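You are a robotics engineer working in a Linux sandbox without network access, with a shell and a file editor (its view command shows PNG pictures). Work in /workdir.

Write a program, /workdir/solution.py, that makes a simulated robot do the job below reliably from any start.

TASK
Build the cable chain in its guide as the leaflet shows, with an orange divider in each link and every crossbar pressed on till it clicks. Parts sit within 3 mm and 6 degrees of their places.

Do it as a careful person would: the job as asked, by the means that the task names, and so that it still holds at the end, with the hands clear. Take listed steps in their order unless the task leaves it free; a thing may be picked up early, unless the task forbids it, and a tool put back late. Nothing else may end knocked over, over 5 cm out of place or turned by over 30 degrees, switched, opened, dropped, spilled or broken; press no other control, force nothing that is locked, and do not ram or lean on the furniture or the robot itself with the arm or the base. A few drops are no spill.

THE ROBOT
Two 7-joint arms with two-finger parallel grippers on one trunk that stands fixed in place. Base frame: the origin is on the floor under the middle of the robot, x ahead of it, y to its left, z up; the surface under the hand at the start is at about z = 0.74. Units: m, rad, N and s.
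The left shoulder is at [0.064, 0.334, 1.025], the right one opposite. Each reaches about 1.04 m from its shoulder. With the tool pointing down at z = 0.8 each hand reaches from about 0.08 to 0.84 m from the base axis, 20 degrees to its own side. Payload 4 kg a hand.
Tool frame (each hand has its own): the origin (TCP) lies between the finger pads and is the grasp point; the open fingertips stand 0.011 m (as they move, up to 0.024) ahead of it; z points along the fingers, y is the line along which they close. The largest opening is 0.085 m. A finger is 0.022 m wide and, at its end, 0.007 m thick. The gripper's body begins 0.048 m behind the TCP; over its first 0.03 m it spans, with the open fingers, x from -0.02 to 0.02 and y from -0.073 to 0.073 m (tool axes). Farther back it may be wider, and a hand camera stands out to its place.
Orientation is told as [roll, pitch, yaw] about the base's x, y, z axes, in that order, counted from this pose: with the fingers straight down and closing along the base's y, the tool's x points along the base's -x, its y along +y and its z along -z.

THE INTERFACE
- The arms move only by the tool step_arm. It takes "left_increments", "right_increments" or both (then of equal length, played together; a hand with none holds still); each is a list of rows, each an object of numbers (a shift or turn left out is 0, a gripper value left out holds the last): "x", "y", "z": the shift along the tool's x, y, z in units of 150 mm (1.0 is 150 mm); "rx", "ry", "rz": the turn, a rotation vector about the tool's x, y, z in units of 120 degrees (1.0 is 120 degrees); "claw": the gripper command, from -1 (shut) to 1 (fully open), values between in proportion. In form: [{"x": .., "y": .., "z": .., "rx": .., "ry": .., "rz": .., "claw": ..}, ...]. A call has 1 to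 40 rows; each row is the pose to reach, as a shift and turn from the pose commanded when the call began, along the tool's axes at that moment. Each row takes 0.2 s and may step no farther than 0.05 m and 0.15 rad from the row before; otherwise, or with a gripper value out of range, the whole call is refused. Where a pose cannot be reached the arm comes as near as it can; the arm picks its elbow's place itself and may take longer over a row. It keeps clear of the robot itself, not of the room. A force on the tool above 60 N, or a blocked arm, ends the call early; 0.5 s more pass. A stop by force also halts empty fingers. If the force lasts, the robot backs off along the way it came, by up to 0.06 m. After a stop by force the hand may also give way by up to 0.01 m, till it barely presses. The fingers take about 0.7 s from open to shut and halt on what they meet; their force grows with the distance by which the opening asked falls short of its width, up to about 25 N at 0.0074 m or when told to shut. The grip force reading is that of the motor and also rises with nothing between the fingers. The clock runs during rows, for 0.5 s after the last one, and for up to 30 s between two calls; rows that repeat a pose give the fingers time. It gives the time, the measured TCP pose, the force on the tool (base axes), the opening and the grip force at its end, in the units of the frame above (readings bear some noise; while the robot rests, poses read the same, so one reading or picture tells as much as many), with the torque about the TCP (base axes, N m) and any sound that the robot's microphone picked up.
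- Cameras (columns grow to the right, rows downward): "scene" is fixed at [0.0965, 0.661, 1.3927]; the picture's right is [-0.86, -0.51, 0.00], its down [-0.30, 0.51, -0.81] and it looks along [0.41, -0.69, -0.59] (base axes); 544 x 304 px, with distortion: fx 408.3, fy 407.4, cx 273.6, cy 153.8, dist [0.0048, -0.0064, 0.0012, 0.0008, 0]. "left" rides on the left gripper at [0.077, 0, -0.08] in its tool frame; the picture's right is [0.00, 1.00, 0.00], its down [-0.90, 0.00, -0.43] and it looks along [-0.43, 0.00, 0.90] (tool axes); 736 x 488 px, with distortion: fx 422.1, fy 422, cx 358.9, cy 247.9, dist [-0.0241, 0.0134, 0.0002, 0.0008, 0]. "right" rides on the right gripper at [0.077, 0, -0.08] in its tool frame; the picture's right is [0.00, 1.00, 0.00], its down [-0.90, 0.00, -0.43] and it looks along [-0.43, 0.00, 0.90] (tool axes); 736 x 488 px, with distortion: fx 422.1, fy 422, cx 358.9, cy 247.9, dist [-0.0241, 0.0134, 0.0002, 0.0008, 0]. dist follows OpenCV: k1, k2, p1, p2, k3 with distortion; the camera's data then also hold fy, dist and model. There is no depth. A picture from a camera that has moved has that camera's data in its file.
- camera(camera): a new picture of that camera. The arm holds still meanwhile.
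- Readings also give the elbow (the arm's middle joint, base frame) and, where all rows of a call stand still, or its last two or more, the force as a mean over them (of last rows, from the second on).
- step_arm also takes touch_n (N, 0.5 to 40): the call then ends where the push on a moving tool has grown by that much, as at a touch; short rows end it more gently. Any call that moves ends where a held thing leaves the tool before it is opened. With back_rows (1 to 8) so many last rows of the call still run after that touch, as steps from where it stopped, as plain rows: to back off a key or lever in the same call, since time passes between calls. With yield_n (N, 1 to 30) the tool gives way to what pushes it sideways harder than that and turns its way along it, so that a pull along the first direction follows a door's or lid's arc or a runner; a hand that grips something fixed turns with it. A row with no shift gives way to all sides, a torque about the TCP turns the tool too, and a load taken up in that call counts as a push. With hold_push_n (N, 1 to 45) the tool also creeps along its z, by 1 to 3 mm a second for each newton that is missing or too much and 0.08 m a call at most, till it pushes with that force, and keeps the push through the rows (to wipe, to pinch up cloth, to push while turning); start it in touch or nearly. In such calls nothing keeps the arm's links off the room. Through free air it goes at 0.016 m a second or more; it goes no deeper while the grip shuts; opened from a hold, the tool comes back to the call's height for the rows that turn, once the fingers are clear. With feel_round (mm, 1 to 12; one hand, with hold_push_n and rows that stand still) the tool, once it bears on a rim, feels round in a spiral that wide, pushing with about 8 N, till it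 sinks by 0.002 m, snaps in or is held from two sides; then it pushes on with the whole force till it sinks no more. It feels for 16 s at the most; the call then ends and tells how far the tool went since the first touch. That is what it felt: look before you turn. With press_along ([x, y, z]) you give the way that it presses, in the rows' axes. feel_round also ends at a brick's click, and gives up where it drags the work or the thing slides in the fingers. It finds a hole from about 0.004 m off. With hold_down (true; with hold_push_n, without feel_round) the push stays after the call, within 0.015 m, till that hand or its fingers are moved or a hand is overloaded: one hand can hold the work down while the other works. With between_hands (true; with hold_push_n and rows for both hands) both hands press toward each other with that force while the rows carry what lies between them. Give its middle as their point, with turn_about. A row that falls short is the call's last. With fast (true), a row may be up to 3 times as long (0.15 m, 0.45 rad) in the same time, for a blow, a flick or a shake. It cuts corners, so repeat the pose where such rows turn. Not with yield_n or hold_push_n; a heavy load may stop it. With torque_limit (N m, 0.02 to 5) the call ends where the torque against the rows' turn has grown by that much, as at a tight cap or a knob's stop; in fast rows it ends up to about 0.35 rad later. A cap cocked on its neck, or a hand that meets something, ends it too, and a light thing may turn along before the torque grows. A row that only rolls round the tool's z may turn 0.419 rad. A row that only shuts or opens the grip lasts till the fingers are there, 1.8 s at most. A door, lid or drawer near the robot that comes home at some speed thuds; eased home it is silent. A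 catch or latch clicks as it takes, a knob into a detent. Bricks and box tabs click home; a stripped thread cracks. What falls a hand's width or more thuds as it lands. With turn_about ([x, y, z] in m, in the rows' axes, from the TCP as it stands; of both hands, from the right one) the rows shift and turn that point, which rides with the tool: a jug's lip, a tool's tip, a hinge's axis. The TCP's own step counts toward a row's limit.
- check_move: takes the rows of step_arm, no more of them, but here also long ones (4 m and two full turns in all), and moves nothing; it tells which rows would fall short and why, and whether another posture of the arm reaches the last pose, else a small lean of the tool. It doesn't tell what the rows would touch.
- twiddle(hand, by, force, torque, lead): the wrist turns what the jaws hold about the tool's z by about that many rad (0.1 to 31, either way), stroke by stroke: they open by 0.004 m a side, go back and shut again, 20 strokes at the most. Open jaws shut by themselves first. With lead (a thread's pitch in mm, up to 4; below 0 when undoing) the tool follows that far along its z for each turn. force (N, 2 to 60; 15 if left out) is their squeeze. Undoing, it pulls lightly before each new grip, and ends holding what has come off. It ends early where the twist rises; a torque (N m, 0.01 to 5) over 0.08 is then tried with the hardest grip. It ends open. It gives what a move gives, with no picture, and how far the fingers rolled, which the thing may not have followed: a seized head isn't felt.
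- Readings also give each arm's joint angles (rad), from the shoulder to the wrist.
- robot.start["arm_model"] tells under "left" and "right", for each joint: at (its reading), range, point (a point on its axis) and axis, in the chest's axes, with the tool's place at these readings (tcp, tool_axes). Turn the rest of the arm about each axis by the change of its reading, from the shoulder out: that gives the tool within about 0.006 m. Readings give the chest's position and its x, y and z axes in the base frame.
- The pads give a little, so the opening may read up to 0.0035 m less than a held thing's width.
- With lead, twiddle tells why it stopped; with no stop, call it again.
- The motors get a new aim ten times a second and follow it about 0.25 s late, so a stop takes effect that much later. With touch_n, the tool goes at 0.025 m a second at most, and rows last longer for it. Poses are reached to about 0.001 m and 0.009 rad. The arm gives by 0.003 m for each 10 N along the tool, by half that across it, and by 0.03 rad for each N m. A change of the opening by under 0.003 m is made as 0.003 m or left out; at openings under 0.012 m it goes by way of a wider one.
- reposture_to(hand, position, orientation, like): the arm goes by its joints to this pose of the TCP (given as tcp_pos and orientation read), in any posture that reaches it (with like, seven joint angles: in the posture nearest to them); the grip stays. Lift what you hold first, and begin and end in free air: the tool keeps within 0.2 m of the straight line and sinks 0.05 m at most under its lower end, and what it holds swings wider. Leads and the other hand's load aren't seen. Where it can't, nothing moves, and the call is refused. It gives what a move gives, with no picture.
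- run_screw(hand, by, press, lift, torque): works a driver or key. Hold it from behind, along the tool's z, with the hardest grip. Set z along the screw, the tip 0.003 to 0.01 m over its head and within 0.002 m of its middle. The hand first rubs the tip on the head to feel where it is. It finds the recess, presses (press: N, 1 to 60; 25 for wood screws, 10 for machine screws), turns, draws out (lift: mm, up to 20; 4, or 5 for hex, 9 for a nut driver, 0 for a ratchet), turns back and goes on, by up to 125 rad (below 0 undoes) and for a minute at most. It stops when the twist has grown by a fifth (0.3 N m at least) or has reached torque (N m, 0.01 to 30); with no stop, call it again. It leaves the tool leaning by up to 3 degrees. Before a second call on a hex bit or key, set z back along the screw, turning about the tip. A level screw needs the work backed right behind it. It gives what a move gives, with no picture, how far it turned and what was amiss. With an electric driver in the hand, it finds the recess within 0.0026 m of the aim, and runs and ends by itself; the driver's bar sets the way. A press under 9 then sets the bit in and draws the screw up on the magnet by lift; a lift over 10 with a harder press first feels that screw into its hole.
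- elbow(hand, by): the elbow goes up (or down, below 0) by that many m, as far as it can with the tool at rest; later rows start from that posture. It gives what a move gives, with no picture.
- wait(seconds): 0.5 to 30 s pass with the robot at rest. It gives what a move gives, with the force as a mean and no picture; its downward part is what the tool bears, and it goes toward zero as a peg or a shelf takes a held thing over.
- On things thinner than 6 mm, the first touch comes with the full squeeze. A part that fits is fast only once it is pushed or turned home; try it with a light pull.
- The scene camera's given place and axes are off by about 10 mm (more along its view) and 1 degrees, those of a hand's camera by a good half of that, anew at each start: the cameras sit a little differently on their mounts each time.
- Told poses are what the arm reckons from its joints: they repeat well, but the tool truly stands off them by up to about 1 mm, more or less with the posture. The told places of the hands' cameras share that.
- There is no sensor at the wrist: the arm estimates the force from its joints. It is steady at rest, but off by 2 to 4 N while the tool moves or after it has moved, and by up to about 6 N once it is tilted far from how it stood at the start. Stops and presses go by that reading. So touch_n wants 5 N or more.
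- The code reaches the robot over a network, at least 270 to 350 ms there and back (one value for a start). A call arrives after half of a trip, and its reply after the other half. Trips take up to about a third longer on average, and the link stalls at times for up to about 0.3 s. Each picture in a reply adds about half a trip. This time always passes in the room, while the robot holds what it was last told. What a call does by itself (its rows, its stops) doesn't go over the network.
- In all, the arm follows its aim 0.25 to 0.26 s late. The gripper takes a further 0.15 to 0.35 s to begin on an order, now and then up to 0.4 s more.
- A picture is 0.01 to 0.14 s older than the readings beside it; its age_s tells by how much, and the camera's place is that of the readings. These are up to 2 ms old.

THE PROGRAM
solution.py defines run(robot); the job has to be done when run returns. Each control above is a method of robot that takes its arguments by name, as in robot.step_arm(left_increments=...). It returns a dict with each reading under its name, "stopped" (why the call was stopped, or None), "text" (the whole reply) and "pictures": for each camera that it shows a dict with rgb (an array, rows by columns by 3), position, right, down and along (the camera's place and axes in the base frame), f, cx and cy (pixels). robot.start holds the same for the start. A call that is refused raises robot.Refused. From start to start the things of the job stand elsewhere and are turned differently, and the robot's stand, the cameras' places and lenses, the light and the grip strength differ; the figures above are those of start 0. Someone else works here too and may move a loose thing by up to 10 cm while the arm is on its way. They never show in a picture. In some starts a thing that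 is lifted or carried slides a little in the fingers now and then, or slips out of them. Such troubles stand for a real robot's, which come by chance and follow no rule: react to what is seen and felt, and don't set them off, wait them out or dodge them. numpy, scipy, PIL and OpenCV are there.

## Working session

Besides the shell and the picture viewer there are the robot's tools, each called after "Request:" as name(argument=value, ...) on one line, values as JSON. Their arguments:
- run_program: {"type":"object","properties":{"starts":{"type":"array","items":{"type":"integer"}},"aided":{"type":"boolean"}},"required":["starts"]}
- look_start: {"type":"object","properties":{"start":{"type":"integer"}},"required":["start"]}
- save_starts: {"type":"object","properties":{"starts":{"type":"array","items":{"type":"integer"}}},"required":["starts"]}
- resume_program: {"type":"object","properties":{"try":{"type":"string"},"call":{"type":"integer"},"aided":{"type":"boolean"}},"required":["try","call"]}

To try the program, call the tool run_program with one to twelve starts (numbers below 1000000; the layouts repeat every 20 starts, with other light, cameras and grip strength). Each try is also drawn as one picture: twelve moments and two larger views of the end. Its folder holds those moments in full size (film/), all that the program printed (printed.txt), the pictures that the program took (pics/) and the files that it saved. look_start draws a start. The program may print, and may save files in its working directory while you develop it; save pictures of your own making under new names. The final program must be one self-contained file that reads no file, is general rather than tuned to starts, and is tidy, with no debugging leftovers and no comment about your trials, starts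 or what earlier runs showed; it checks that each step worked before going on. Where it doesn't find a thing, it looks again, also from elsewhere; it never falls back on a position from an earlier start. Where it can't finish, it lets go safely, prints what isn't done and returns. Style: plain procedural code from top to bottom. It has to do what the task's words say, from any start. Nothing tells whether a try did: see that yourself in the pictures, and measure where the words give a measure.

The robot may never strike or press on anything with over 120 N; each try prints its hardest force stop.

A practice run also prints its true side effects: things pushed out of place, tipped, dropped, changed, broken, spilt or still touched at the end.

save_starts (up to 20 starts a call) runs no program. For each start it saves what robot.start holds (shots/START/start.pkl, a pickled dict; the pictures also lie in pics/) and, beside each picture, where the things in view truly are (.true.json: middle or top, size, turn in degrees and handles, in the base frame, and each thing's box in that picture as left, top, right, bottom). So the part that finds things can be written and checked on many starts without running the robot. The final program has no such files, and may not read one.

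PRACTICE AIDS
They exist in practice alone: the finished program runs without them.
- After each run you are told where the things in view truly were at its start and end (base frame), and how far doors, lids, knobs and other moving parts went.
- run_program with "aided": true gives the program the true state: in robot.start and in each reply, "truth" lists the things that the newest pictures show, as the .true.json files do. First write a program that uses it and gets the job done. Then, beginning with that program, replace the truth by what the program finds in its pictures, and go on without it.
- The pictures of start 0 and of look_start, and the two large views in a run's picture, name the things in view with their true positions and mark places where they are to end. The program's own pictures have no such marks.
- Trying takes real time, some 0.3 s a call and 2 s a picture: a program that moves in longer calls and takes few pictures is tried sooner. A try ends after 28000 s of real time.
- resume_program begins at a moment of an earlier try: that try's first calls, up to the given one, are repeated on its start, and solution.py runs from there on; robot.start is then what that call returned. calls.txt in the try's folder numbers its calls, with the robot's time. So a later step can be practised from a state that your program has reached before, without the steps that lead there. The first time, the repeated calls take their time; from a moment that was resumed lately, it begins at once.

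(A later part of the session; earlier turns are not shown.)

View /workdir/v/sc2.png

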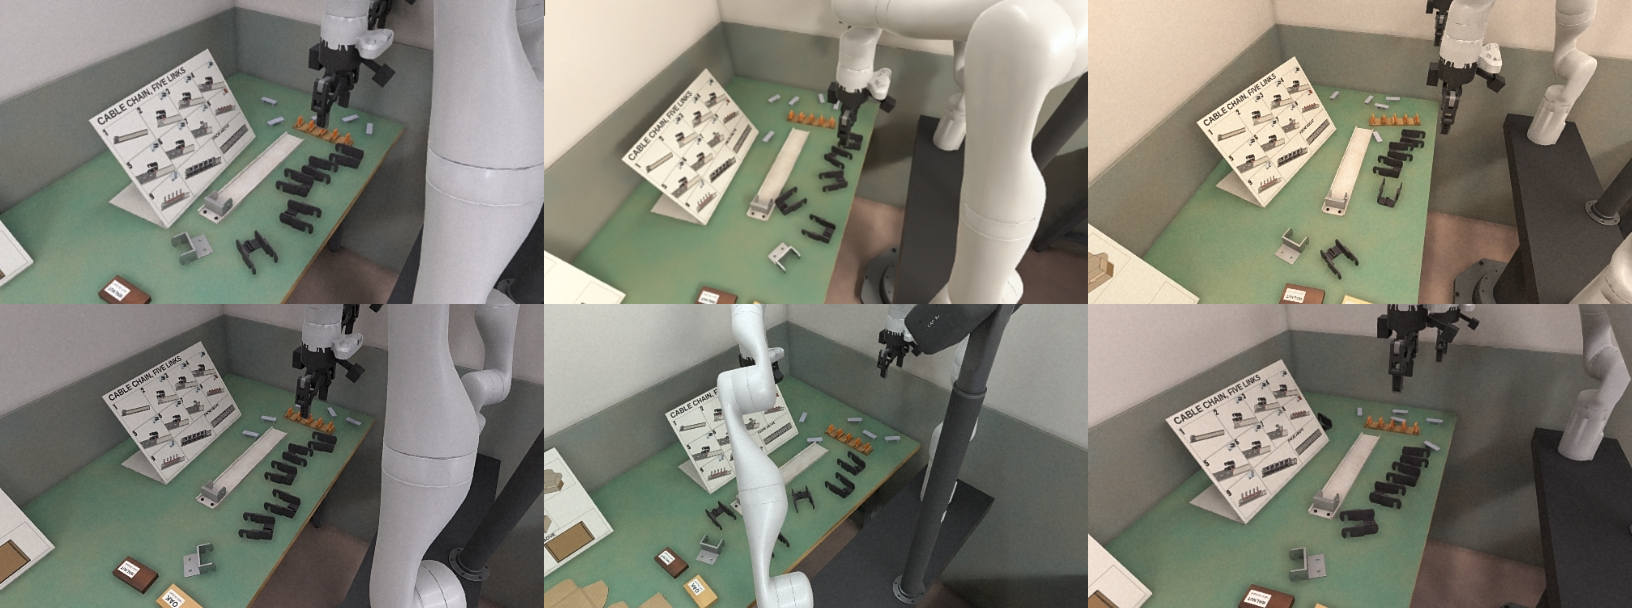

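```bash
cd /workdir; cat > base.py <<'E'
import numpy as np, cv2, time, pickle
from scipy.spatial.transform import Rotation as Rot
R0=np.diag([-1.,1,-1])
S={}
def rot(yaw,pitch=0,roll=0): return Rot.from_euler('xyz',[roll,pitch,yaw]).as_matrix()@R0
def pose(h):
    r=S['last']; return np.array(r[h+'_tcp_pos'],float), Rot.from_euler('xyz',r[h+'_orientation']).as_matrix()@R0
def rows_to(h,way,step=0.045,turn=0.14):
    p0,Ra=pose(h); rows=[]; pa,Rp=p0,Ra
    for p,R in way:
        p=np.array(p,float); w=Rot.from_matrix(R@Rp.T).as_rotvec()
        n=max(1,int(np.ceil(max(np.linalg.norm(p-pa)/step,np.linalg.norm(w)/turn))))
        for i in range(1,n+1):
            q=pa+(p-pa)*i/n; Q=Rot.from_rotvec(w*i/n).as_matrix()@Rp
            d=Ra.T@(q-p0)/0.15; v=Rot.from_matrix(Ra.T@Q).as_rotvec()/np.radians(120)
            rows.append(dict(zip(('x','y','z','rx','ry','rz'),map(float,[*d,*v]))))
        pa,Rp=p,R
    return rows
def move(h,p,R,claw=None,step=0.045,turn=0.14,**kw):
    rows=rows_to(h,[(p,R)],step,turn)
    if claw is not None:
        for r in rows: r['claw']=claw
    r=S['robot'].step_arm(**{h+'_increments':rows},**kw); S['last']=r
    q,Q=pose(h)
    print(h,'t',r['time_s'],'n',len(rows),'to',np.round(p,4),'err',np.round((q-p)*1000,1),np.round(Rot.from_matrix(Q@R.T).as_rotvec(),3),'F',r[h+'_contact_force'],'J',r[h+'_joint angles'],r['stopped'],list(r.get('pictures',{})))
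    return r
def snap(h):
    r=S['robot'].camera(camera=h); return r['pictures'][h]
CAM=np.array([0.077,0,-0.08]); LOOK=np.array([-0.43,0,0.9029])
def view(h,target,dist,R):
    p=np.array(target)-R@LOOK*dist-R@CAM
    move(h,p,R); return snap(h)
E
cat base.py > solution.py; cat >> solution.py <<'E'
def run(robot):
    S['robot']=robot; S['last']=robot.start
    r=move('left',[0.36,0,1.0],rot(0,-0.4)); print(r['text']); print(r.keys())
    r=robot.camera(camera='left'); print(r['text']); print(r.keys())
    for y in (0.08,-0.02,-0.12):
        for tz in (0.80,0.90):
            view('left',[0.60+(tz-0.75)*0.6,y,tz],0.23,rot(0,-0.45))
E
```

```text
(no output)
```

Request:
run_program(starts=[0], aided=true)

```text
start 0: the program ran to its end; ended at 16 s after 14 calls; force stops 0; side effects: none; picture: runs/002_start0/film.png
truly, at the start (base frame, m): chain link middle [0.363, 0.195, 0.757], turned 132.0 degrees; divider middle [0.351, -0.282, 0.763], turned -88.0 degrees; chain link middle [0.363, 0.075, 0.757], turned 166.0 degrees; divider middle [0.393, -0.281, 0.763], turned -88.0 degrees; chain link middle [0.375, -0.011, 0.757], turned 175.0 degrees; divider middle [0.435, -0.28, 0.763], turned -88.0 degrees; chain link middle [0.336, -0.105, 0.757], turned 18.0 degrees; divider middle [0.477, -0.279, 0.763], turned -88.0 degrees; chain link middle [0.374, -0.2, 0.757], turned -179.0 degrees; divider middle [0.519, -0.278, 0.763], turned -88.0 degrees; end bracket middle [0.591, 0.291, 0.757], turned 142.0 degrees; crossbar middle [0.273, -0.245, 0.747], turned 1.0 degrees; crossbar middle [0.468, -0.383, 0.747], turned -87.0 degrees; crossbar middle [0.619, -0.299, 0.747], turned 36.0 degrees; crossbar middle [0.352, -0.397,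 0.747], turned -161.0 degrees; crossbar middle [0.586, -0.372, 0.747], turned -111.0 degrees
truly, at the end (base frame, m): chain link middle [0.363, 0.195, 0.757], turned 132.0 degrees; divider middle [0.351, -0.282, 0.763], turned -88.0 degrees; chain link middle [0.363, 0.075, 0.757], turned 166.0 degrees; divider middle [0.393, -0.281, 0.763], turned -88.0 degrees; chain link middle [0.375, -0.011, 0.757], turned 175.0 degrees; divider middle [0.435, -0.28, 0.763], turned -88.0 degrees; chain link middle [0.336, -0.105, 0.757], turned 18.0 degrees; divider middle [0.477, -0.279, 0.763], turned -88.0 degrees; chain link middle [0.374, -0.2, 0.757], turned -179.0 degrees; divider middle [0.519, -0.278, 0.763], turned -88.0 degrees; end bracket middle [0.591, 0.291, 0.757], turned 142.0 degrees; crossbar middle [0.468, -0.383, 0.747], turned -87.0 degrees; crossbar middle [0.619, -0.299, 0.747], turned 36.0 degrees; crossbar middle [0.352, -0.397, 0.747], turned -161.0 degrees; crossbar middle [0.586, -0.372, 0.747], turned -111.0 degrees; chain leaflet middle [0.695, -0.025, 0.873], turned -90.0 degrees
left t 1.4 n 3 to [0.36 0.   1.  ] err [0.1 0.7 0.6] [ 0.    -0.     0.003] F [0.8, 0.5, -2.3] J [1.112, 0.234, 0.056, 1.827, 0.422, 0.923, 1.848] None []
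time_s: 1.4
left_tcp_pos: [0.3601, 0.0007, 1.0006]
left_orientation: [0.0, -0.4, 0.003]
left_contact_force: [0.8, 0.5, -2.3]
left_torque: [-0.04, -0.11, 0.02]
left_opening: 0.0851
left_grip_force: 0.1
left_joint angles: [1.112, 0.234, 0.056, 1.827, 0.422, 0.923, 1.848]
left_elbow: [0.1081, 0.244, 1.4341]
right_tcp_pos: [0.4635, -0.4226, 1.0701]
right_orientation: [-0.002, 0.0, 0.0]
right_contact_force: [-0.3, 0.3, -0.4]
right_torque: [-0.01, -0.15, 0.03]
right_opening: 0.0851
right_grip_force: 0.1
right_joint angles: [0.565, 0.382, 1.157, 1.517, -0.349, 1.47, -2.541]
right_elbow: [0.2019, -0.2509, 1.4131]
left joints allow a turn about the tool's z of: [1.222, -5.76]
chest position: [0.0, -0.0001, 1.0247]
chest axes: [[1.0, 0.0, 0.0], [0.0, 1.0, 0.0], [0.0, 0.0, 1.0]]
dict_keys(['stopped', 'text', 'time_s', 'left_tcp_pos', 'left_orientation', 'left_contact_force', 'left_torque', 'left_opening', 'left_grip_force', 'left_joint angles', 'left_elbow', 'right_tcp_pos', 'right_orientation', 'right_contact_force', 'right_torque', 'right_opening', 'right_grip_force', 'right_joint angles', 'right_elbow', "left joints allow a turn about the tool's z of", 'chest position', 'chest axes', 'truth', 'pictures'])
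taken
dict_keys(['stopped', 'text', 'taken', 'truth', 'pictures'])
left t 4.7 n 6 to [0.5547 0.08   0.9054] err [-0.5 -2.  -0.2] [ 0.     0.002 -0.003] F [0.3, 0.8, -1.6] J [0.688, 0.504, 0.117, 1.792, 0.398, 0.503, 2.232] None []
left t 6.9 n 3 to [0.6147 0.08   1.0054] err [0.1 0.  0.2] [ 0.     0.003 -0.003] F [-0.5, 1.5, -1.7] J [0.531, 0.485, -0.003, 1.452, 0.3, 0.836, 2.452] None []
left t 9.1 n 4 to [ 0.5547 -0.02    0.9054] err [ 1.1  0.6 -0.6] [ 0.006 -0.002  0.005] F [-0.9, 0.7, -0.5] J [0.836, 0.627, 0.105, 1.562, 0.412, 0.665, 2.089] None []
left t 11.1 n 3 to [ 0.6147 -0.02    1.0054] err [-1.1 -0.8  0.1] [-0.004  0.003  0.   ] F [0.2, -0.6, -2.7] J [0.695, 0.618, 0.005, 1.222, 0.333, 0.974, 2.307] None []
left t 13.3 n 4 to [ 0.5547 -0.12    0.9054] err [2.  1.  0.3] [ 0.004 -0.009  0.004] F [0.6, 2.2, -3.1] J [0.939, 0.777, 0.086, 1.26, 0.394, 0.848, 2.03] None []
left t 15.4 n 3 to [ 0.6147 -0.12    1.0054] err [-1.4 -0.1 -0.3] [-0.008  0.005 -0.002] F [-0.1, 0.0, -0.7] J [0.819, 0.798, 0.009, 0.881, 0.335, 1.161, 2.243] None []
```

```bash
cd /workdir; ls -R runs/002_start0; cat runs/002_start0/calls.txt | head; cat runs/002_start0/pics/*left.json | head -3
```

```text
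runs/002_start0:
calls.txt
film
film.png
pics
printed.txt
solution.py

runs/002_start0/film:
00_0s.png
01_0s.png
02_5s.png
03_5s.png
04_5s.png
05_5s.png
06_11s.png
07_11s.png
08_11s.png
09_11s.png
10_16s.png
11_16s.png

runs/002_start0/pics:
000_left.json
000_left.png
000_right.json
000_right.png
000_scene.json
000_scene.png
002_left.json
002_left.png
004_left.json
004_left.png
007_left.json
007_left.png
009_left.json
009_left.png
012_left.json
012_left.png
014_left.json
014_left.png
016_left.json
016_left.png
1 1.4 s step_arm
2 1.8 s camera
3 4.7 s step_arm
4 5.1 s camera
5 6.9 s step_arm
6 7.3 s camera
7 9.1 s step_arm
8 9.5 s camera
9 11.1 s step_arm
10 11.4 s camera
{"position": [0.2985, -0.0238, 1.0714], "right": [0.0018, 1.0, 0.0005], "down": [0.9031, -0.0018, 0.4293], "along": [0.4293, -0.0002, -0.9031], "f": 422.1, "cx": 358.9, "cy": 247.9, "fy": 422.0, "dist": [-0.0241, 0.0134, 0.0002, 0.0008, 0], "model": "radial", "age_s": 0.04}{"position": [0.2582, 0.0006, 1.0448], "right": [-0.0026, 1.0, 0.0012], "down": [0.6644, 0.0008, 0.7474], "along": [0.7474, 0.0026, -0.6644], "f": 422.1, "cx": 358.9, "cy": 247.9, "fy": 422.0, "dist": [-0.0241, 0.0134, 0.0002, 0.0008, 0], "model": "radial", "age_s": 0.041}{"position": [0.4505, 0.0792, 0.945], "right": [0.0035, 1.0, 0.0003], "down": [0.6271, -0.0024, 0.779], "along": [0.779, -0.0026, -0.6271], "f": 422.1, "cx": 358.9, "cy": 247.9, "fy": 422.0, "dist": [-0.0241, 0.0134, 0.0002, 0.0008, 0], "model": "radial", "age_s": 0.02}{"position": [0.5105, 0.0804, 1.0455], "right": [0.0036, 1.0, 0.0], "down": [0.6275, -0.0022, 0.7786], "along": [0.7786, -0.0027, -0.6275], "f": 422.1, "cx": 358.9, "cy": 247.9, "fy": 422.0, "dist": [-0.0241, 0.0134, 0.0002, 0.0008, 0], "model": "radial", "age_s": 0.028}{"position": [0.4508, -0.0205, 0.9439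], "right": [-0.0021, 1.0, 0.0034], "down": [0.6248, -0.0014, 0.7808], "along": [0.7808, 0.0038, -0.6248], "f": 422.1, "cx": 358.9, "cy": 247.9, "fy": 422.0, "dist": [-0.0241, 0.0134, 0.0002, 0.0008, 0], "model": "radial", "age_s": 0.032}{"position": [0.5105, -0.0197, 1.046], "right": [0.0, 1.0, -0.0049], "down": [0.6259, 0.0038, 0.7798], "along": [0.7799, -0.003, -0.6259], "f": 422.1, "cx": 358.9, "cy": 247.9, "fy": 422.0, "dist": [-0.0241, 0.0134, 0.0002, 0.0008, 0], "model": "radial", "age_s": 0.043}{"position": [0.4516, -0.1193, 0.9446], "right": [-0.0, 1.0, 0.0004], "down": [0.6212, -0.0002, 0.7837], "along": [0.7837, 0.0002, -0.6212], "f": 422.1, "cx": 358.9, "cy": 247.9, "fy": 422.0, "dist": [-0.0241, 0.0134, 0.0002, 0.0008, 0], "model": "radial", "age_s": 0.03}{"position": [0.5094, -0.1195, 1.045], "right": [0.0025, 1.0, -0.0076], "down": [0.6287, 0.0043, 0.7777], "along": [0.7777, -0.0067, -0.6286], "f": 422.1, "cx": 358.9, "cy": 247.9, "fy": 422.0, "dist": [-0.0241, 0.0134, 0.0002, 0.0008, 0], "model": "radial", "age_s": 0.025}
```

```bash
cd /workdir; cat > mont.py <<'E'
import sys
from PIL import Image
# mont.py out cols scale rot files...
out,cols,sc,ro=sys.argv[1],int(sys.argv[2]),float(sys.argv[3]),int(sys.argv[4]); F=sys.argv[5:]
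ims=[]
for f in F:
    box=None
    if ':' in f: f,b=f.split(':'); box=tuple(map(int,b.split(',')))
    im=Image.open(f).convert('RGB')
    if box: im=im.crop(box)
    im=im.rotate(ro,expand=True); ims.append(im.resize((int(im.width*sc),int(im.height*sc)),Image.LANCZOS))
w=max(i.width for i in ims);h=max(i.height for i in ims)
W=Image.new('RGB',(w*cols,h*((len(ims)+cols-1)//cols)))
for i,im in enumerate(ims): W.paste(im,((i%cols)*w,(i//cols)*h))
W.save(out)
E
P=runs/002_start0/pics; python3 mont.py v/a.png 2 1.2 180 $P/007_left.png $P/016_left.png $P/004_left.png $P/014_left.png
```

```text
(no output)
```

View /workdir/v/a.png

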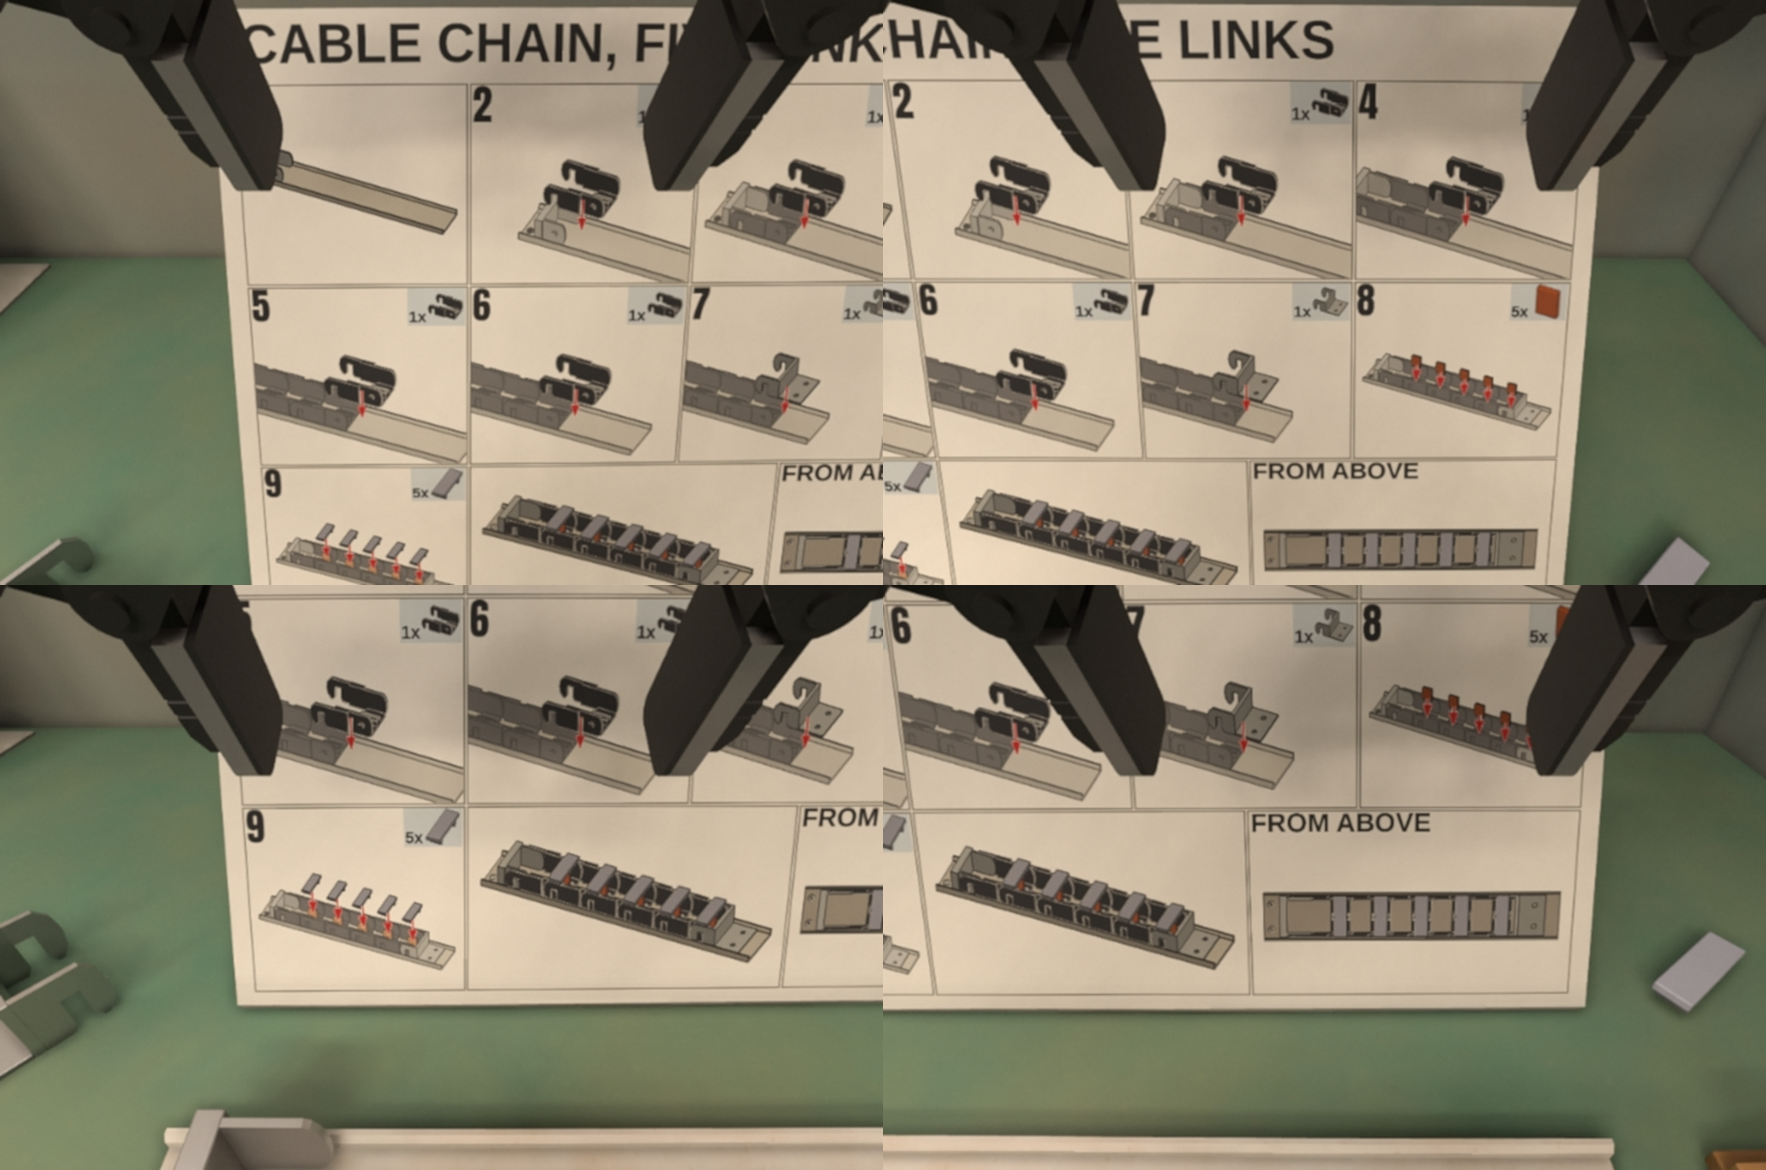

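```bash
cd /workdir; cat base.py > solution.py; cat >> solution.py <<'E'
def run(robot):
    S['robot']=robot; S['last']=robot.start
    T=[0.363,0.195,0.757]
    move('left',[0.36,0.195,0.95],rot(0))
    for yaw in (-48,-3,42,87,132):
        for pit,d in ((0.44,0.17),(0,0.15),(-0.6,0.17)):
            view('left',T,d,rot(np.radians(yaw),pit))
        move('left',[0.36,0.195,0.88],rot(np.radians(yaw)))
    move('left',[0.48,0.12,0.9],rot(np.radians(90)))
    T=[0.505,0.135,0.757]
    for yaw in (90,45,0):
        for pit,d in ((0.3,0.17),(0,0.15),(-0.6,0.17)):
            view('left',T,d,rot(np.radians(yaw),pit))
        move('left',[0.48,0.135,0.88],rot(np.radians(yaw)))
    move('left',[0.55,0.29,0.9],rot(0))
    T=[0.591,0.291,0.757]
    for yaw in (-38,7,52):
        for pit,d in ((0.3,0.17),(-0.6,0.17)):
            view('left',T,d,rot(np.radians(yaw),pit))
        move('left',[0.56,0.29,0.88],rot(np.radians(yaw)))
    move('left',[0.45,0.3,1.0],rot(0))
    move('right',[0.45,-0.3,0.95],rot(0))
    T=[0.477,-0.279,0.76]
    for yaw in (0,-45,-88):
        for pit,d in ((0.3,0.17),(0,0.15),(-0.6,0.17)):
            view('right',T,d,rot(np.radians(yaw),pit))
        move('right',[0.47,-0.28,0.88],rot(np.radians(yaw)))
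    T=[0.468,-0.383,0.747]
    for yaw in (-87,-42,3):
        for pit,d in ((0.3,0.17),(-0.75,0.19)):
            view('right',T,d,rot(np.radians(yaw),pit))
        move('right',[0.47,-0.38,0.88],rot(np.radians(yaw)))
E
```

```text
(no output)
```

Request:
run_program(starts=[0])

```text
start 0: the program ran to its end; ended at 159 s after 112 calls; force stops 0; side effects: none; picture: runs/003_start0/film.png
truly, at the start (base frame, m): chain link middle [0.363, 0.195, 0.757], turned 132.0 degrees; divider middle [0.351, -0.282, 0.763], turned -88.0 degrees; chain link middle [0.363, 0.075, 0.757], turned 166.0 degrees; divider middle [0.393, -0.281, 0.763], turned -88.0 degrees; chain link middle [0.375, -0.011, 0.757], turned 175.0 degrees; divider middle [0.435, -0.28, 0.763], turned -88.0 degrees; chain link middle [0.336, -0.105, 0.757], turned 18.0 degrees; divider middle [0.477, -0.279, 0.763], turned -88.0 degrees; chain link middle [0.374, -0.2, 0.757], turned -179.0 degrees; divider middle [0.519, -0.278, 0.763], turned -88.0 degrees; end bracket middle [0.591, 0.291, 0.757], turned 142.0 degrees; crossbar middle [0.273, -0.245, 0.747], turned 1.0 degrees; crossbar middle [0.468, -0.383, 0.747], turned -87.0 degrees; crossbar middle [0.619, -0.299, 0.747], turned 36.0 degrees; crossbar middle [0.352, -0.397, 0.747], turned -161.0 degrees; crossbar middle [0.586, -0.372, 0.747], turned -111.0 degrees
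truly, at the end (base frame, m): chain link middle [0.363, 0.195, 0.757], turned 132.0 degrees; divider middle [0.351, -0.282, 0.763], turned -88.0 degrees; divider middle [0.393, -0.281, 0.763], turned -88.0 degrees; divider middle [0.435, -0.28, 0.763], turned -88.0 degrees; divider middle [0.477, -0.279, 0.763], turned -88.0 degrees; chain link middle [0.374, -0.2, 0.757], turned -179.0 degrees; divider middle [0.519, -0.278, 0.763], turned -88.0 degrees; end bracket middle [0.591, 0.291, 0.757], turned 142.0 degrees; crossbar middle [0.273, -0.245, 0.747], turned 1.0 degrees; crossbar middle [0.468, -0.383, 0.747], turned -87.0 degrees; crossbar middle [0.619, -0.299, 0.747], turned 36.0 degrees; crossbar middle [0.352, -0.397, 0.747], turned -161.0 degrees; crossbar middle [0.586, -0.372, 0.747], turned -111.0 degrees; divider rest middle [0.435, -0.28, 0.748], turned -88.0 degrees; walnut sample middle [0.498, 0.44, 0.748], turned 3.0 degrees; chain leaflet middle [0.695, -0.025, 0.873], turned -90.0 degrees
-0.131, 1.709, -2.475, -1.117, -2.569] None []
right t 137.5 n 5 to [ 0.47 -0.28  0.88] err [0.3 1.8 1. ] [-0.008 -0.002  0.009] F [0.0, -0.4, 0.2] J [-0.197, 0.497, -0.461, 1.857, -2.845, -0.853, -1.939] None []
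right t 139.7 n 4 to [ 0.4693 -0.4084  0.8161] err [ 0.6 84.8 40.6] [-0.203 -0.019  0.014] F [0.7, -1.8, 1.4] J [-0.428, 0.555, -0.529, 1.895, -2.89, -0.766, -1.717] stopped in row 3 (right hand): the arm was blocked (upper arm on something outside); the commanded pose is now the measured one []
right t 142.5 n 7 to [ 0.4646 -0.3172  0.8108] err [ 0.3 -0.6  0.3] [ 0.    -0.001 -0.004] F [1.8, 2.1, -0.5] J [0.489, 0.812, -0.035, 1.841, -2.337, -1.059, -2.655] None []
right t 145.0 n 6 to [ 0.47 -0.38  0.88] err [0.9 2.9 1.8] [-0.004 -0.004  0.012] F [-0.5, 0.6, 0.9] J [-0.51, 0.517, -0.56, 1.857, -2.786, -0.866, -1.733] None []
right t 147.4 n 6 to [ 0.4869 -0.4     0.8161] err [-10.9  29.   70.2] [-0.265 -0.158 -0.688] F [1.6, -0.7, 2.2] J [-0.468, 0.501, -0.518, 1.847, -2.824, -0.862, -1.627] stopped in row 2 (right hand): the arm was blocked (upper arm on something outside); the commanded pose is now the measured one []
right t 151.5 n 8 to [ 0.4191 -0.3389  0.8108] err [0.1 0.6 0.6] [ 0.005 -0.    -0.002] F [0.9, 1.3, 0.6] J [-0.079, 0.979, -0.96, 2.512, -1.4, -1.492, -3.056] None []
right t 153.5 n 6 to [ 0.47 -0.38  0.88] err [-40.8  33.5 -55.3] [-0.397 -0.425  0.014] F [1.1, 0.3, 1.1] J [-0.339, 0.819, -1.049, 2.423, -1.484, -1.223, -2.681] stopped in row 3 (right hand): the arm was blocked (upper arm on something outside); the commanded pose is now the measured one []
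right t 154.7 n 9 to [ 0.4934 -0.3817  0.8161] err [-63.3  43.6   6.9] [-0.292 -0.827 -0.686] F [0.3, 1.7, 1.0] J [-0.342, 0.819, -1.058, 2.414, -1.487, -1.199, -2.639] stopped in row 2 (right hand): the arm was blocked (upper arm on something outside); the commanded pose is now the measured one []
right t 156.5 n 6 to [ 0.4022 -0.3864  0.8108] err [23.5 50.6 11.1] [ 0.031  0.164 -0.622] F [1.2, 1.8, 1.4] J [-0.342, 0.82, -1.047, 2.499, -1.363, -1.197, -2.663] stopped in row 3 (right hand): the arm was blocked (upper arm on something outside); the commanded pose is now the measured one []
right t 158.9 n 7 to [ 0.47 -0.38  0.88] err [-46.2  53.7 -61.1] [-0.146 -0.551 -0.551] F [0.9, 0.1, 1.8] J [-0.312, 0.778, -0.993, 2.499, -1.351, -1.11, -2.632] stopped in row 2 (right hand): the arm was blocked (upper arm on something outside); the commanded pose is now the measured one []
```

```bash
cd /workdir; cut -c1-220 runs/003_start0/printed.txt; ls runs/003_start0/pics/*.png | xargs -n1 basename | tr '\n' ' '
P=runs/003_start0/pics; F=$(ls $P/*_left.png | tail -n +2 | head -15 | sed 's/$/:190,100,530,390/'); python3 mont.py v/a.png 3 1.8 180 $(echo $F | cut -d' ' -f1-9);  python3 mont.py v/b.png 3 1.8 180 $(echo $F | cut -d' ' -f10-15)
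```

```text
left t 1.9 n 5 to [0.36  0.195 0.95 ] err [-0.6  0.4  0.2] [-0.002  0.    -0.002] F [0.9, 0.3, -0.8] J [0.405, 0.169, -0.012, 2.011, 0.0, 0.962, 2.724] None []
left t 4.1 n 7 to [0.3863 0.1691 0.8218] err [ 1.4  0.2 -0. ] [0.003 0.003 0.002] F [0.9, -1.0, -0.6] J [0.271, 0.796, -0.459, 1.669, 0.414, 1.229, 3.063] None []
left t 6.2 n 4 to [0.3714 0.1857 0.8124] err [-0.7  0.4  0.4] [ 0.003 -0.004 -0.   ] F [0.3, -0.5, 0.2] J [-0.106, 0.614, -0.752, 2.152, 0.724, 0.644, 2.815] None []
left t 9.2 n 5 to [0.3374 0.2234 0.8199] err [ 14.6 -15.4  -2.7] [ 0.178  0.167 -0.003] F [-0.6, -0.6, -2.0] J [-0.124, 0.421, -0.384, 2.531, 0.682, -0.089, 3.082] None []
left t 11.5 n 3 to [0.36  0.195 0.88 ] err [ 0.1 -0.1  0.2] [ 0.003 -0.     0.004] F [1.7, 1.1, -1.3] J [-0.239, 0.443, -0.871, 2.107, 0.476, 0.799, 3.047] None []
left t 13.8 n 7 to [0.3978 0.1932 0.8218] err [ 0.6 -0.9 -0.3] [-0.004  0.    -0.004] F [1.4, 0.3, -1.0] J [-0.112, 0.862, -0.679, 1.662, 0.34, 1.203, 2.522] None []
left t 16.1 n 4 to [0.3755 0.1943 0.8124] err [-0.8  0.2  0.6] [ 0.002 -0.002  0.   ] F [0.7, 0.9, 0.9] J [-0.028, 0.56, -0.59, 2.154, 0.571, 0.583, 2.215] None []
left t 18.9 n 5 to [0.3248 0.197  0.8199] err [24.1 -0.9 -4.1] [0.014 0.291 0.003] F [1.0, 0.3, -2.5] J [0.972, 0.405, 0.506, 2.525, 1.196, -0.056, 1.459] None []
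left t 22.8 n 3 to [0.36  0.195 0.88 ] err [0.1 0.  1.1] [-0.005 -0.007 -0.004] F [0.6, 1.3, -0.5] J [0.194, 0.307, -0.278, 2.129, 0.126, 0.712, 2.644] None []
left t 25.0 n 7 to [0.3889 0.2183 0.8218] err [-0.1  0.2 -0.6] [0.004 0.005 0.004] F [-0.6, 1.2, -0.2] J [-0.087, 0.658, -0.204, 1.899, -0.244, 0.918, 2.491] None []
left t 27.3 n 4 to [0.3723 0.2034 0.8124] err [-0.8 -0.1  0.3] [ 0.001 -0.004 -0.002] F [0.7, 0.3, -2.2] J [0.387, 0.466, 0.005, 2.192, -0.002, 0.48, 2.028] None []
left t 29.8 n 5 to [0.3346 0.1694 0.8199] err [ 0.6 -0.2 -0.4] [-0.001  0.005 -0.   ] F [-0.2, -0.3, -1.7] J [1.63, 0.681, 0.764, 2.311, 0.351, 0.412, 1.11] None []
left t 32.2 n 5 to [0.36  0.195 0.88 ] err [-0.6  0.4  0.6] [ 0.005 -0.002 -0.005] F [0.9, 1.0, -1.5] J [0.55, 0.291, 0.155, 2.138, -0.059, 0.714, 2.058] None []
left t 34.4 n 7 to [0.3648 0.2298 0.8218] err [-0.1  0.  -0.3] [-0.002  0.     0.006] F [1.1, 1.9, 1.0] J [-0.096, 0.496, 0.014, 2.279, -0.84, 0.614, 2.484] None []
left t 37.0 n 4 to [0.3637 0.2075 0.8124] err [ 0.3 -0.1 -0. ] [-0.001  0.     0.001] F [1.1, 1.0, 0.2] J [0.761, 0.487, 0.506, 2.231, -0.471, 0.525, 1.731] None []
left t 39.4 n 5 to [0.361  0.1568 0.8199] err [-0.3 -0.1  0.4] [-0.    -0.007 -0.002] F [0.3, -0.5, -1.6] J [1.396, 0.871, 0.827, 1.854, -0.138, 1.002, 1.051] None []
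left t 41.7 n 5 to [0.36  0.195 0.88 ] err [0.3 0.3 0. ] [-0.003  0.005  0.004] F [1.2, 1.0, -1.0] J [0.979, 0.347, 0.721, 2.145, -0.337, 0.764, 1.58] None []
left t 44.0 n 7 to [0.3397 0.2209 0.8218] err [ 4.4 -5.  11.7] [ 0.088  0.031 -0.165] F [0.9, 1.1, -2.7] J [0.087, 0.318, -0.051, 2.532, -1.403, 0.234, 2.243] None []
left t 46.7 n 3 to [0.3546 0.2043 0.8124] err [0.4 0.3 0.3] [-0.005  0.005  0.005] F [0.0, 0.4, -0.3] J [0.887, 0.504, 0.66, 2.255, -0.607, 0.56, 1.077] None []
left t 49.1 n 5 to [0.3886 0.1666 0.8199] err [-0.2 -0.9  0.1] [ 0.012 -0.007 -0.004] F [0.4, 0.1, -0.9] J [1.011, 0.962, 0.754, 1.546, -0.314, 1.393, 0.648] None []
left t 51.4 n 5 to [0.36  0.195 0.88 ] err [-0.4  0.2 -0.7] [-0.01   0.008  0.   ] F [0.1, 0.2, -2.0] J [1.058, 0.372, 0.838, 2.15, -0.408, 0.784, 0.883] None []
left t 53.4 n 6 to [0.48 0.12 0.9 ] err [ 0.6  0.5 -0.3] [0.009 0.004 0.002] F [0.4, 1.1, -0.6] J [0.846, 0.574, 0.592, 1.66, -0.354, 1.025, 1.428] None []
left t 54.9 n 3 to [0.505  0.1604 0.8261] err [ 0.8 -0.9  0.9] [-0.002 -0.007 -0.003] F [1.5, 1.3, 0.5] J [0.36, 0.642, 0.279, 1.82, -0.693, 0.777, 1.96] None []
left t 56.8 n 3 to [0.505  0.1475 0.8124] err [-0.4  1.2 -0.7] [-0.005 -0.001  0.002] F [1.0, 0.8, 0.0] J [0.689, 0.716, 0.48, 1.724, -0.438, 0.806, 1.566] None []
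left t 59.1 n 5 to [0.505  0.0967 0.8199] err [ 0.2 -0.5  0.9] [ 0.    -0.004  0.004] F [0.7, 0.1, -2.8] J [1.084, 1.07, 0.738, 1.236, -0.133, 1.335, 1.065] None []
left t 61.6 n 5 to [0.48  0.135 0.88 ] err [ 0.5 -0.1  0.4] [ 0.005  0.002 -0.006] F [0.5, -0.1, -1.8] J [0.817, 0.59, 0.585, 1.71, -0.379, 0.962, 1.487] None []
left t 63.6 n 6 to [0.523  0.153  0.8261] err [-0.4 -0.7 -1.7] [-0.001  0.004 -0.002] F [2.7, 0.8, -0.1] J [0.332, 0.792, 0.215, 1.482, -0.449, 1.108, 2.44] None []
left t 65.6 n 3 to [0.5138 0.1438 0.8124] err [0.6 0.9 1.4] [-0.006 -0.004  0.006] F [1.0, 1.0, -2.4] J [0.597, 0.709, 0.337, 1.682, -0.311, 0.799, 2.234] None []
left t 68.2 n 5 to [0.4779 0.1079 0.8199] err [-0.8 -0.2 -0.5] [-0.     0.    -0.001] F [-0.9, -0.2, -0.2] J [1.391, 0.878, 0.838, 1.85, -0.014, 0.607, 1.592] None []
left t 70.6 n 5 to [0.48  0.135 0.88 ] err [ 0.8 -0.1 -0.2] [ 0.002  0.005 -0.   ] F [-0.3, 1.2, -1.8] J [0.738, 0.571, 0.464, 1.707, -0.304, 0.941, 2.199] None []
left t 72.8 n 6 to [0.5304 0.135  0.8261] err [ 0.5  0.2 -0.3] [ 0.    -0.002  0.003] F [1.0, 0.4, -1.0] J [0.407, 0.894, 0.152, 1.241, -0.213, 1.309, 2.93] None []
left t 74.7 n 3 to [0.5175 0.135  0.8124] err [-0.3 -0.4  0.6] [ 0.003 -0.002  0.   ] F [0.1, -0.4, 0.6] J [0.445, 0.709, 0.066, 1.646, -0.056, 0.789, 2.787] None []
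left t 77.2 n 5 to [0.4667 0.135  0.8199] err [-0.5  0.3  0. ] [-0.002  0.003 -0.001] F [-0.1, 2.3, -2.5] J [1.183, 0.642, 0.674, 2.346, 0.047, -0.213, 2.386] None []
left t 79.7 n 5 to [0.48  0.135 0.88 ] err [ 0.  -0.5 -0.6] [ 0.003 -0.005 -0.002] F [0.1, 1.5, -1.5] J [0.485, 0.541, 0.072, 1.705, -0.04, 0.894, 2.745] None []
left t 81.4 n 4 to [0.55 0.29 0.9 ] err [ 0.4  0.  -0.3] [-0.004  0.004  0.   ] F [0.7, 0.2, -1.6] J [-0.087, 0.593, -0.262, 1.559, 0.166, 1.016, 2.923] None []
left t 84.0 n 6 to [0.6111 0.2753 0.8261] err [ 0.1  0.5 -0.1] [ 0.    -0.003  0.001] F [0.9, 0.8, 0.4] J [-0.232, 1.316, -1.326, 1.016, 1.204, 1.801, 3.061] None []
left t 86.7 n 7 to [0.5608 0.3146 0.8199] err [-0.6 -0.9  0.6] [ 0.003  0.001 -0.001] F [0.8, 1.8, -0.1] J [-1.028, 1.428, -1.573, 2.072, 1.702, 0.956, 2.676] None []
left t 89.0 n 5 to [0.56 0.29 0.88] err [-0.3  0.9 -0.1] [-0.003  0.005  0.   ] F [-1.2, 0.0, -1.6] J [-0.569, 1.155, -1.492, 1.529, 1.147, 1.517, 2.875] None []
left t 91.0 n 6 to [0.6163 0.2941 0.8261] err [1.3 0.1 0. ] [-0.002 -0.002  0.002] F [-0.1, -0.5, 0.4] J [-0.33, 1.312, -1.276, 0.925, 1.002, 1.733, 2.466] None []
left t 94.0 n 7 to [0.553  0.2863 0.8199] err [-1.  -0.2 -0.1] [ 0.006 -0.001 -0.001] F [-0.2, -0.6, -1.8] J [-0.557, 1.037, -1.206, 2.231, 1.99, 1.124, 1.182] None []
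left t 96.7 n 5 to [0.56 0.29 0.88] err [ 0.9 -0.2  0. ] [-0.002 -0.    -0.003] F [0.3, 0.9, -1.5] J [-0.557, 1.066, -1.368, 1.531, 1.052, 1.412, 2.145] None []
left t 98.9 n 7 to [0.6067 0.3111 0.8261] err [-0.7  0.6 -0.4] [-0.     0.     0.003] F [-0.1, 1.4, -0.1] J [-0.543, 1.239, -1.225, 1.162, 0.826, 1.452, 1.749] None []
left t 101.6 n 7 to [0.5674 0.2608 0.8199] err [0.1 0.7 0.7] [-0.001 -0.001  0.   ] F [-0.7, 0.0, -2.5] J [-0.045, 0.927, -0.841, 1.822, 1.435, 1.257, 0.7] None []
left t 104.1 n 5 to [0.56 0.29 0.88] err [ 0.2 -0.2 -0.2] [-0.003  0.002  0.001] F [-0.8, 0.0, -0.3] J [-0.524, 0.955, -1.19, 1.532, 0.908, 1.286, 1.445] None []
left t 106.3 n 7 to [0.45 0.3  1.  ] err [-1.   0.3 -0.7] [ 0.002 -0.007 -0.007] F [0.4, 0.7, -1.5] J [-0.796, 0.815, -1.646, 1.714, 0.82, 1.525, 2.218] None []
right t 108.0 n 4 to [ 0.45 -0.3   0.95] err [-0.4  0.3 -0.5] [-0.004  0.     0.   ] F [-0.2, 0.4, 1.2] J [0.86, 0.452, 1.101, 1.859, -0.445, 1.108, -2.735] None []
right t 109.4 n 3 to [ 0.5024 -0.279   0.8291] err [-0.  -0.6 -0.1] [0.005 0.004 0.004] F [0.0, -1.7, 0.6] J [0.559, 0.915, 0.86, 1.508, -0.613, 1.349, -2.709] None []
right t 111.4 n 3 to [ 0.4895 -0.279   0.8154] err [0.7 0.8 0.6] [ 0.004 -0.005  0.   ] F [0.4, -1.0, 0.4] J [0.686, 0.742, 0.878, 1.897, -0.756, 0.867, -2.559] None []
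right t 115.1 n 5 to [ 0.4387 -0.279   0.8229] err [ 7.9 -0.5 -1.3] [-0.006  0.09  -0.004] F [-0.1, 0.0, 1.8] J [0.84, 0.579, 0.855, 2.529, -2.335, 0.463, -1.028] None []
right t 119.0 n 4 to [ 0.47 -0.28  0.88] err [-0.2  0.6  1.2] [0.003 0.    0.002] F [-0.1, -0.6, 1.8] J [-0.311, 0.531, -0.614, 1.855, -2.756, -0.876, -0.489] None []
right t 122.0 n 6 to [ 0.495  -0.297   0.8291] err [-5.7 14.5 29.7] [-0.063 -0.129  0.304] F [-0.4, -0.5, 1.0] J [-0.349, 0.684, -0.611, 1.693, -2.838, -0.998, -0.829] stopped in row 6 (right hand): the arm was blocked (
right t 123.9 n 3 to [ 0.4858 -0.2878  0.8154] err [-0.3  0.   1. ] [ 0.002 -0.001  0.003] F [0.1, -0.9, 1.6] J [-0.229, 0.651, -0.476, 1.878, -2.709, -0.716, -1.278] None []
right t 126.5 n 5 to [ 0.4499 -0.2519  0.8229] err [ 0.2 -0.3 -0.7] [ 0.002 -0.002 -0.008] F [1.3, 1.4, 1.1] J [0.988, 0.62, 0.466, 2.239, -2.159, -0.394, -2.335] None []
right t 129.1 n 5 to [ 0.47 -0.28  0.88] err [ 0.6  0.3 -0.3] [-0.005  0.001  0.005] F [-0.6, -0.3, 1.2] J [-0.237, 0.511, -0.511, 1.857, -2.813, -0.859, -1.218] None []
right t 130.8 n 6 to [ 0.4779 -0.3044  0.8291] err [-3.6 13.8 28.6] [-0.165 -0.062  0.411] F [0.3, -0.8, 1.0] J [-0.431, 0.613, -0.637, 1.843, -2.838, -0.829, -1.449] stopped in row 5 (right hand): the arm was blocked (u
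right t 132.9 n 4 to [ 0.4774 -0.2915  0.8154] err [-0.6 -0.7 -0.4] [ 0.002  0.001 -0.004] F [-0.3, -0.3, 2.6] J [-0.211, 0.632, -0.433, 1.908, -2.744, -0.689, -1.998] None []
right t 135.2 n 5 to [ 0.4757 -0.2407  0.8229] err [-0.3 -1.3 -1. ] [ 0.003  0.    -0.   ] F [2.4, 1.6, 0.9] J [0.485, 0.778, -0.131, 1.709, -2.475, -1.117, -2.569] None []
right t 137.5 n 5 to [ 0.47 -0.28  0.88] err [0.3 1.8 1. ] [-0.008 -0.002  0.009] F [0.0, -0.4, 0.2] J [-0.197, 0.497, -0.461, 1.857, -2.845, -0.853, -1.939] None []
right t 139.7 n 4 to [ 0.4693 -0.4084  0.8161] err [ 0.6 84.8 40.6] [-0.203 -0.019  0.014] F [0.7, -1.8, 1.4] J [-0.428, 0.555, -0.529, 1.895, -2.89, -0.766, -1.717] stopped in row 3 (right hand): the arm was blocked (up
right t 142.5 n 7 to [ 0.4646 -0.3172  0.8108] err [ 0.3 -0.6  0.3] [ 0.    -0.001 -0.004] F [1.8, 2.1, -0.5] J [0.489, 0.812, -0.035, 1.841, -2.337, -1.059, -2.655] None []
right t 145.0 n 6 to [ 0.47 -0.38  0.88] err [0.9 2.9 1.8] [-0.004 -0.004  0.012] F [-0.5, 0.6, 0.9] J [-0.51, 0.517, -0.56, 1.857, -2.786, -0.866, -1.733] None []
right t 147.4 n 6 to [ 0.4869 -0.4     0.8161] err [-10.9  29.   70.2] [-0.265 -0.158 -0.688] F [1.6, -0.7, 2.2] J [-0.468, 0.501, -0.518, 1.847, -2.824, -0.862, -1.627] stopped in row 2 (right hand): the arm was blocked
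right t 151.5 n 8 to [ 0.4191 -0.3389  0.8108] err [0.1 0.6 0.6] [ 0.005 -0.    -0.002] F [0.9, 1.3, 0.6] J [-0.079, 0.979, -0.96, 2.512, -1.4, -1.492, -3.056] None []
right t 153.5 n 6 to [ 0.47 -0.38  0.88] err [-40.8  33.5 -55.3] [-0.397 -0.425  0.014] F [1.1, 0.3, 1.1] J [-0.339, 0.819, -1.049, 2.423, -1.484, -1.223, -2.681] stopped in row 3 (right hand): the arm was blocked (upper
right t 154.7 n 9 to [ 0.4934 -0.3817  0.8161] err [-63.3  43.6   6.9] [-0.292 -0.827 -0.686] F [0.3, 1.7, 1.0] J [-0.342, 0.819, -1.058, 2.414, -1.487, -1.199, -2.639] stopped in row 2 (right hand): the arm was blocked 
right t 156.5 n 6 to [ 0.4022 -0.3864  0.8108] err [23.5 50.6 11.1] [ 0.031  0.164 -0.622] F [1.2, 1.8, 1.4] J [-0.342, 0.82, -1.047, 2.499, -1.363, -1.197, -2.663] stopped in row 3 (right hand): the arm was blocked (upp
right t 158.9 n 7 to [ 0.47 -0.38  0.88] err [-46.2  53.7 -61.1] [-0.146 -0.551 -0.551] F [0.9, 0.1, 1.8] J [-0.312, 0.778, -0.993, 2.499, -1.351, -1.11, -2.632] stopped in row 2 (right hand): the arm was blocked (upper 
000_left.png 000_right.png 000_scene.png 003_left.png 006_left.png 008_left.png 012_left.png 014_left.png 017_left.png 021_left.png 023_left.png 025_left.png 029_left.png 032_left.png 034_left.png 038_left.png 040_left.png 043_left.png 048_left.png 050_left.png 052_left.png 056_left.png 058_left.png 061_left.png 064_left.png 067_left.png 069_left.png 074_left.png 077_left.png 080_left.png 083_left.png 086_left.png 089_left.png 095_right.png 097_right.png 100_right.png 104_right.png 106_right.png 108_right.png 112_right.png 114_right.png 116_right.png 120_right.png 122_right.png 126_right.png 128_right.png 132_right.png 134_right.png 
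```

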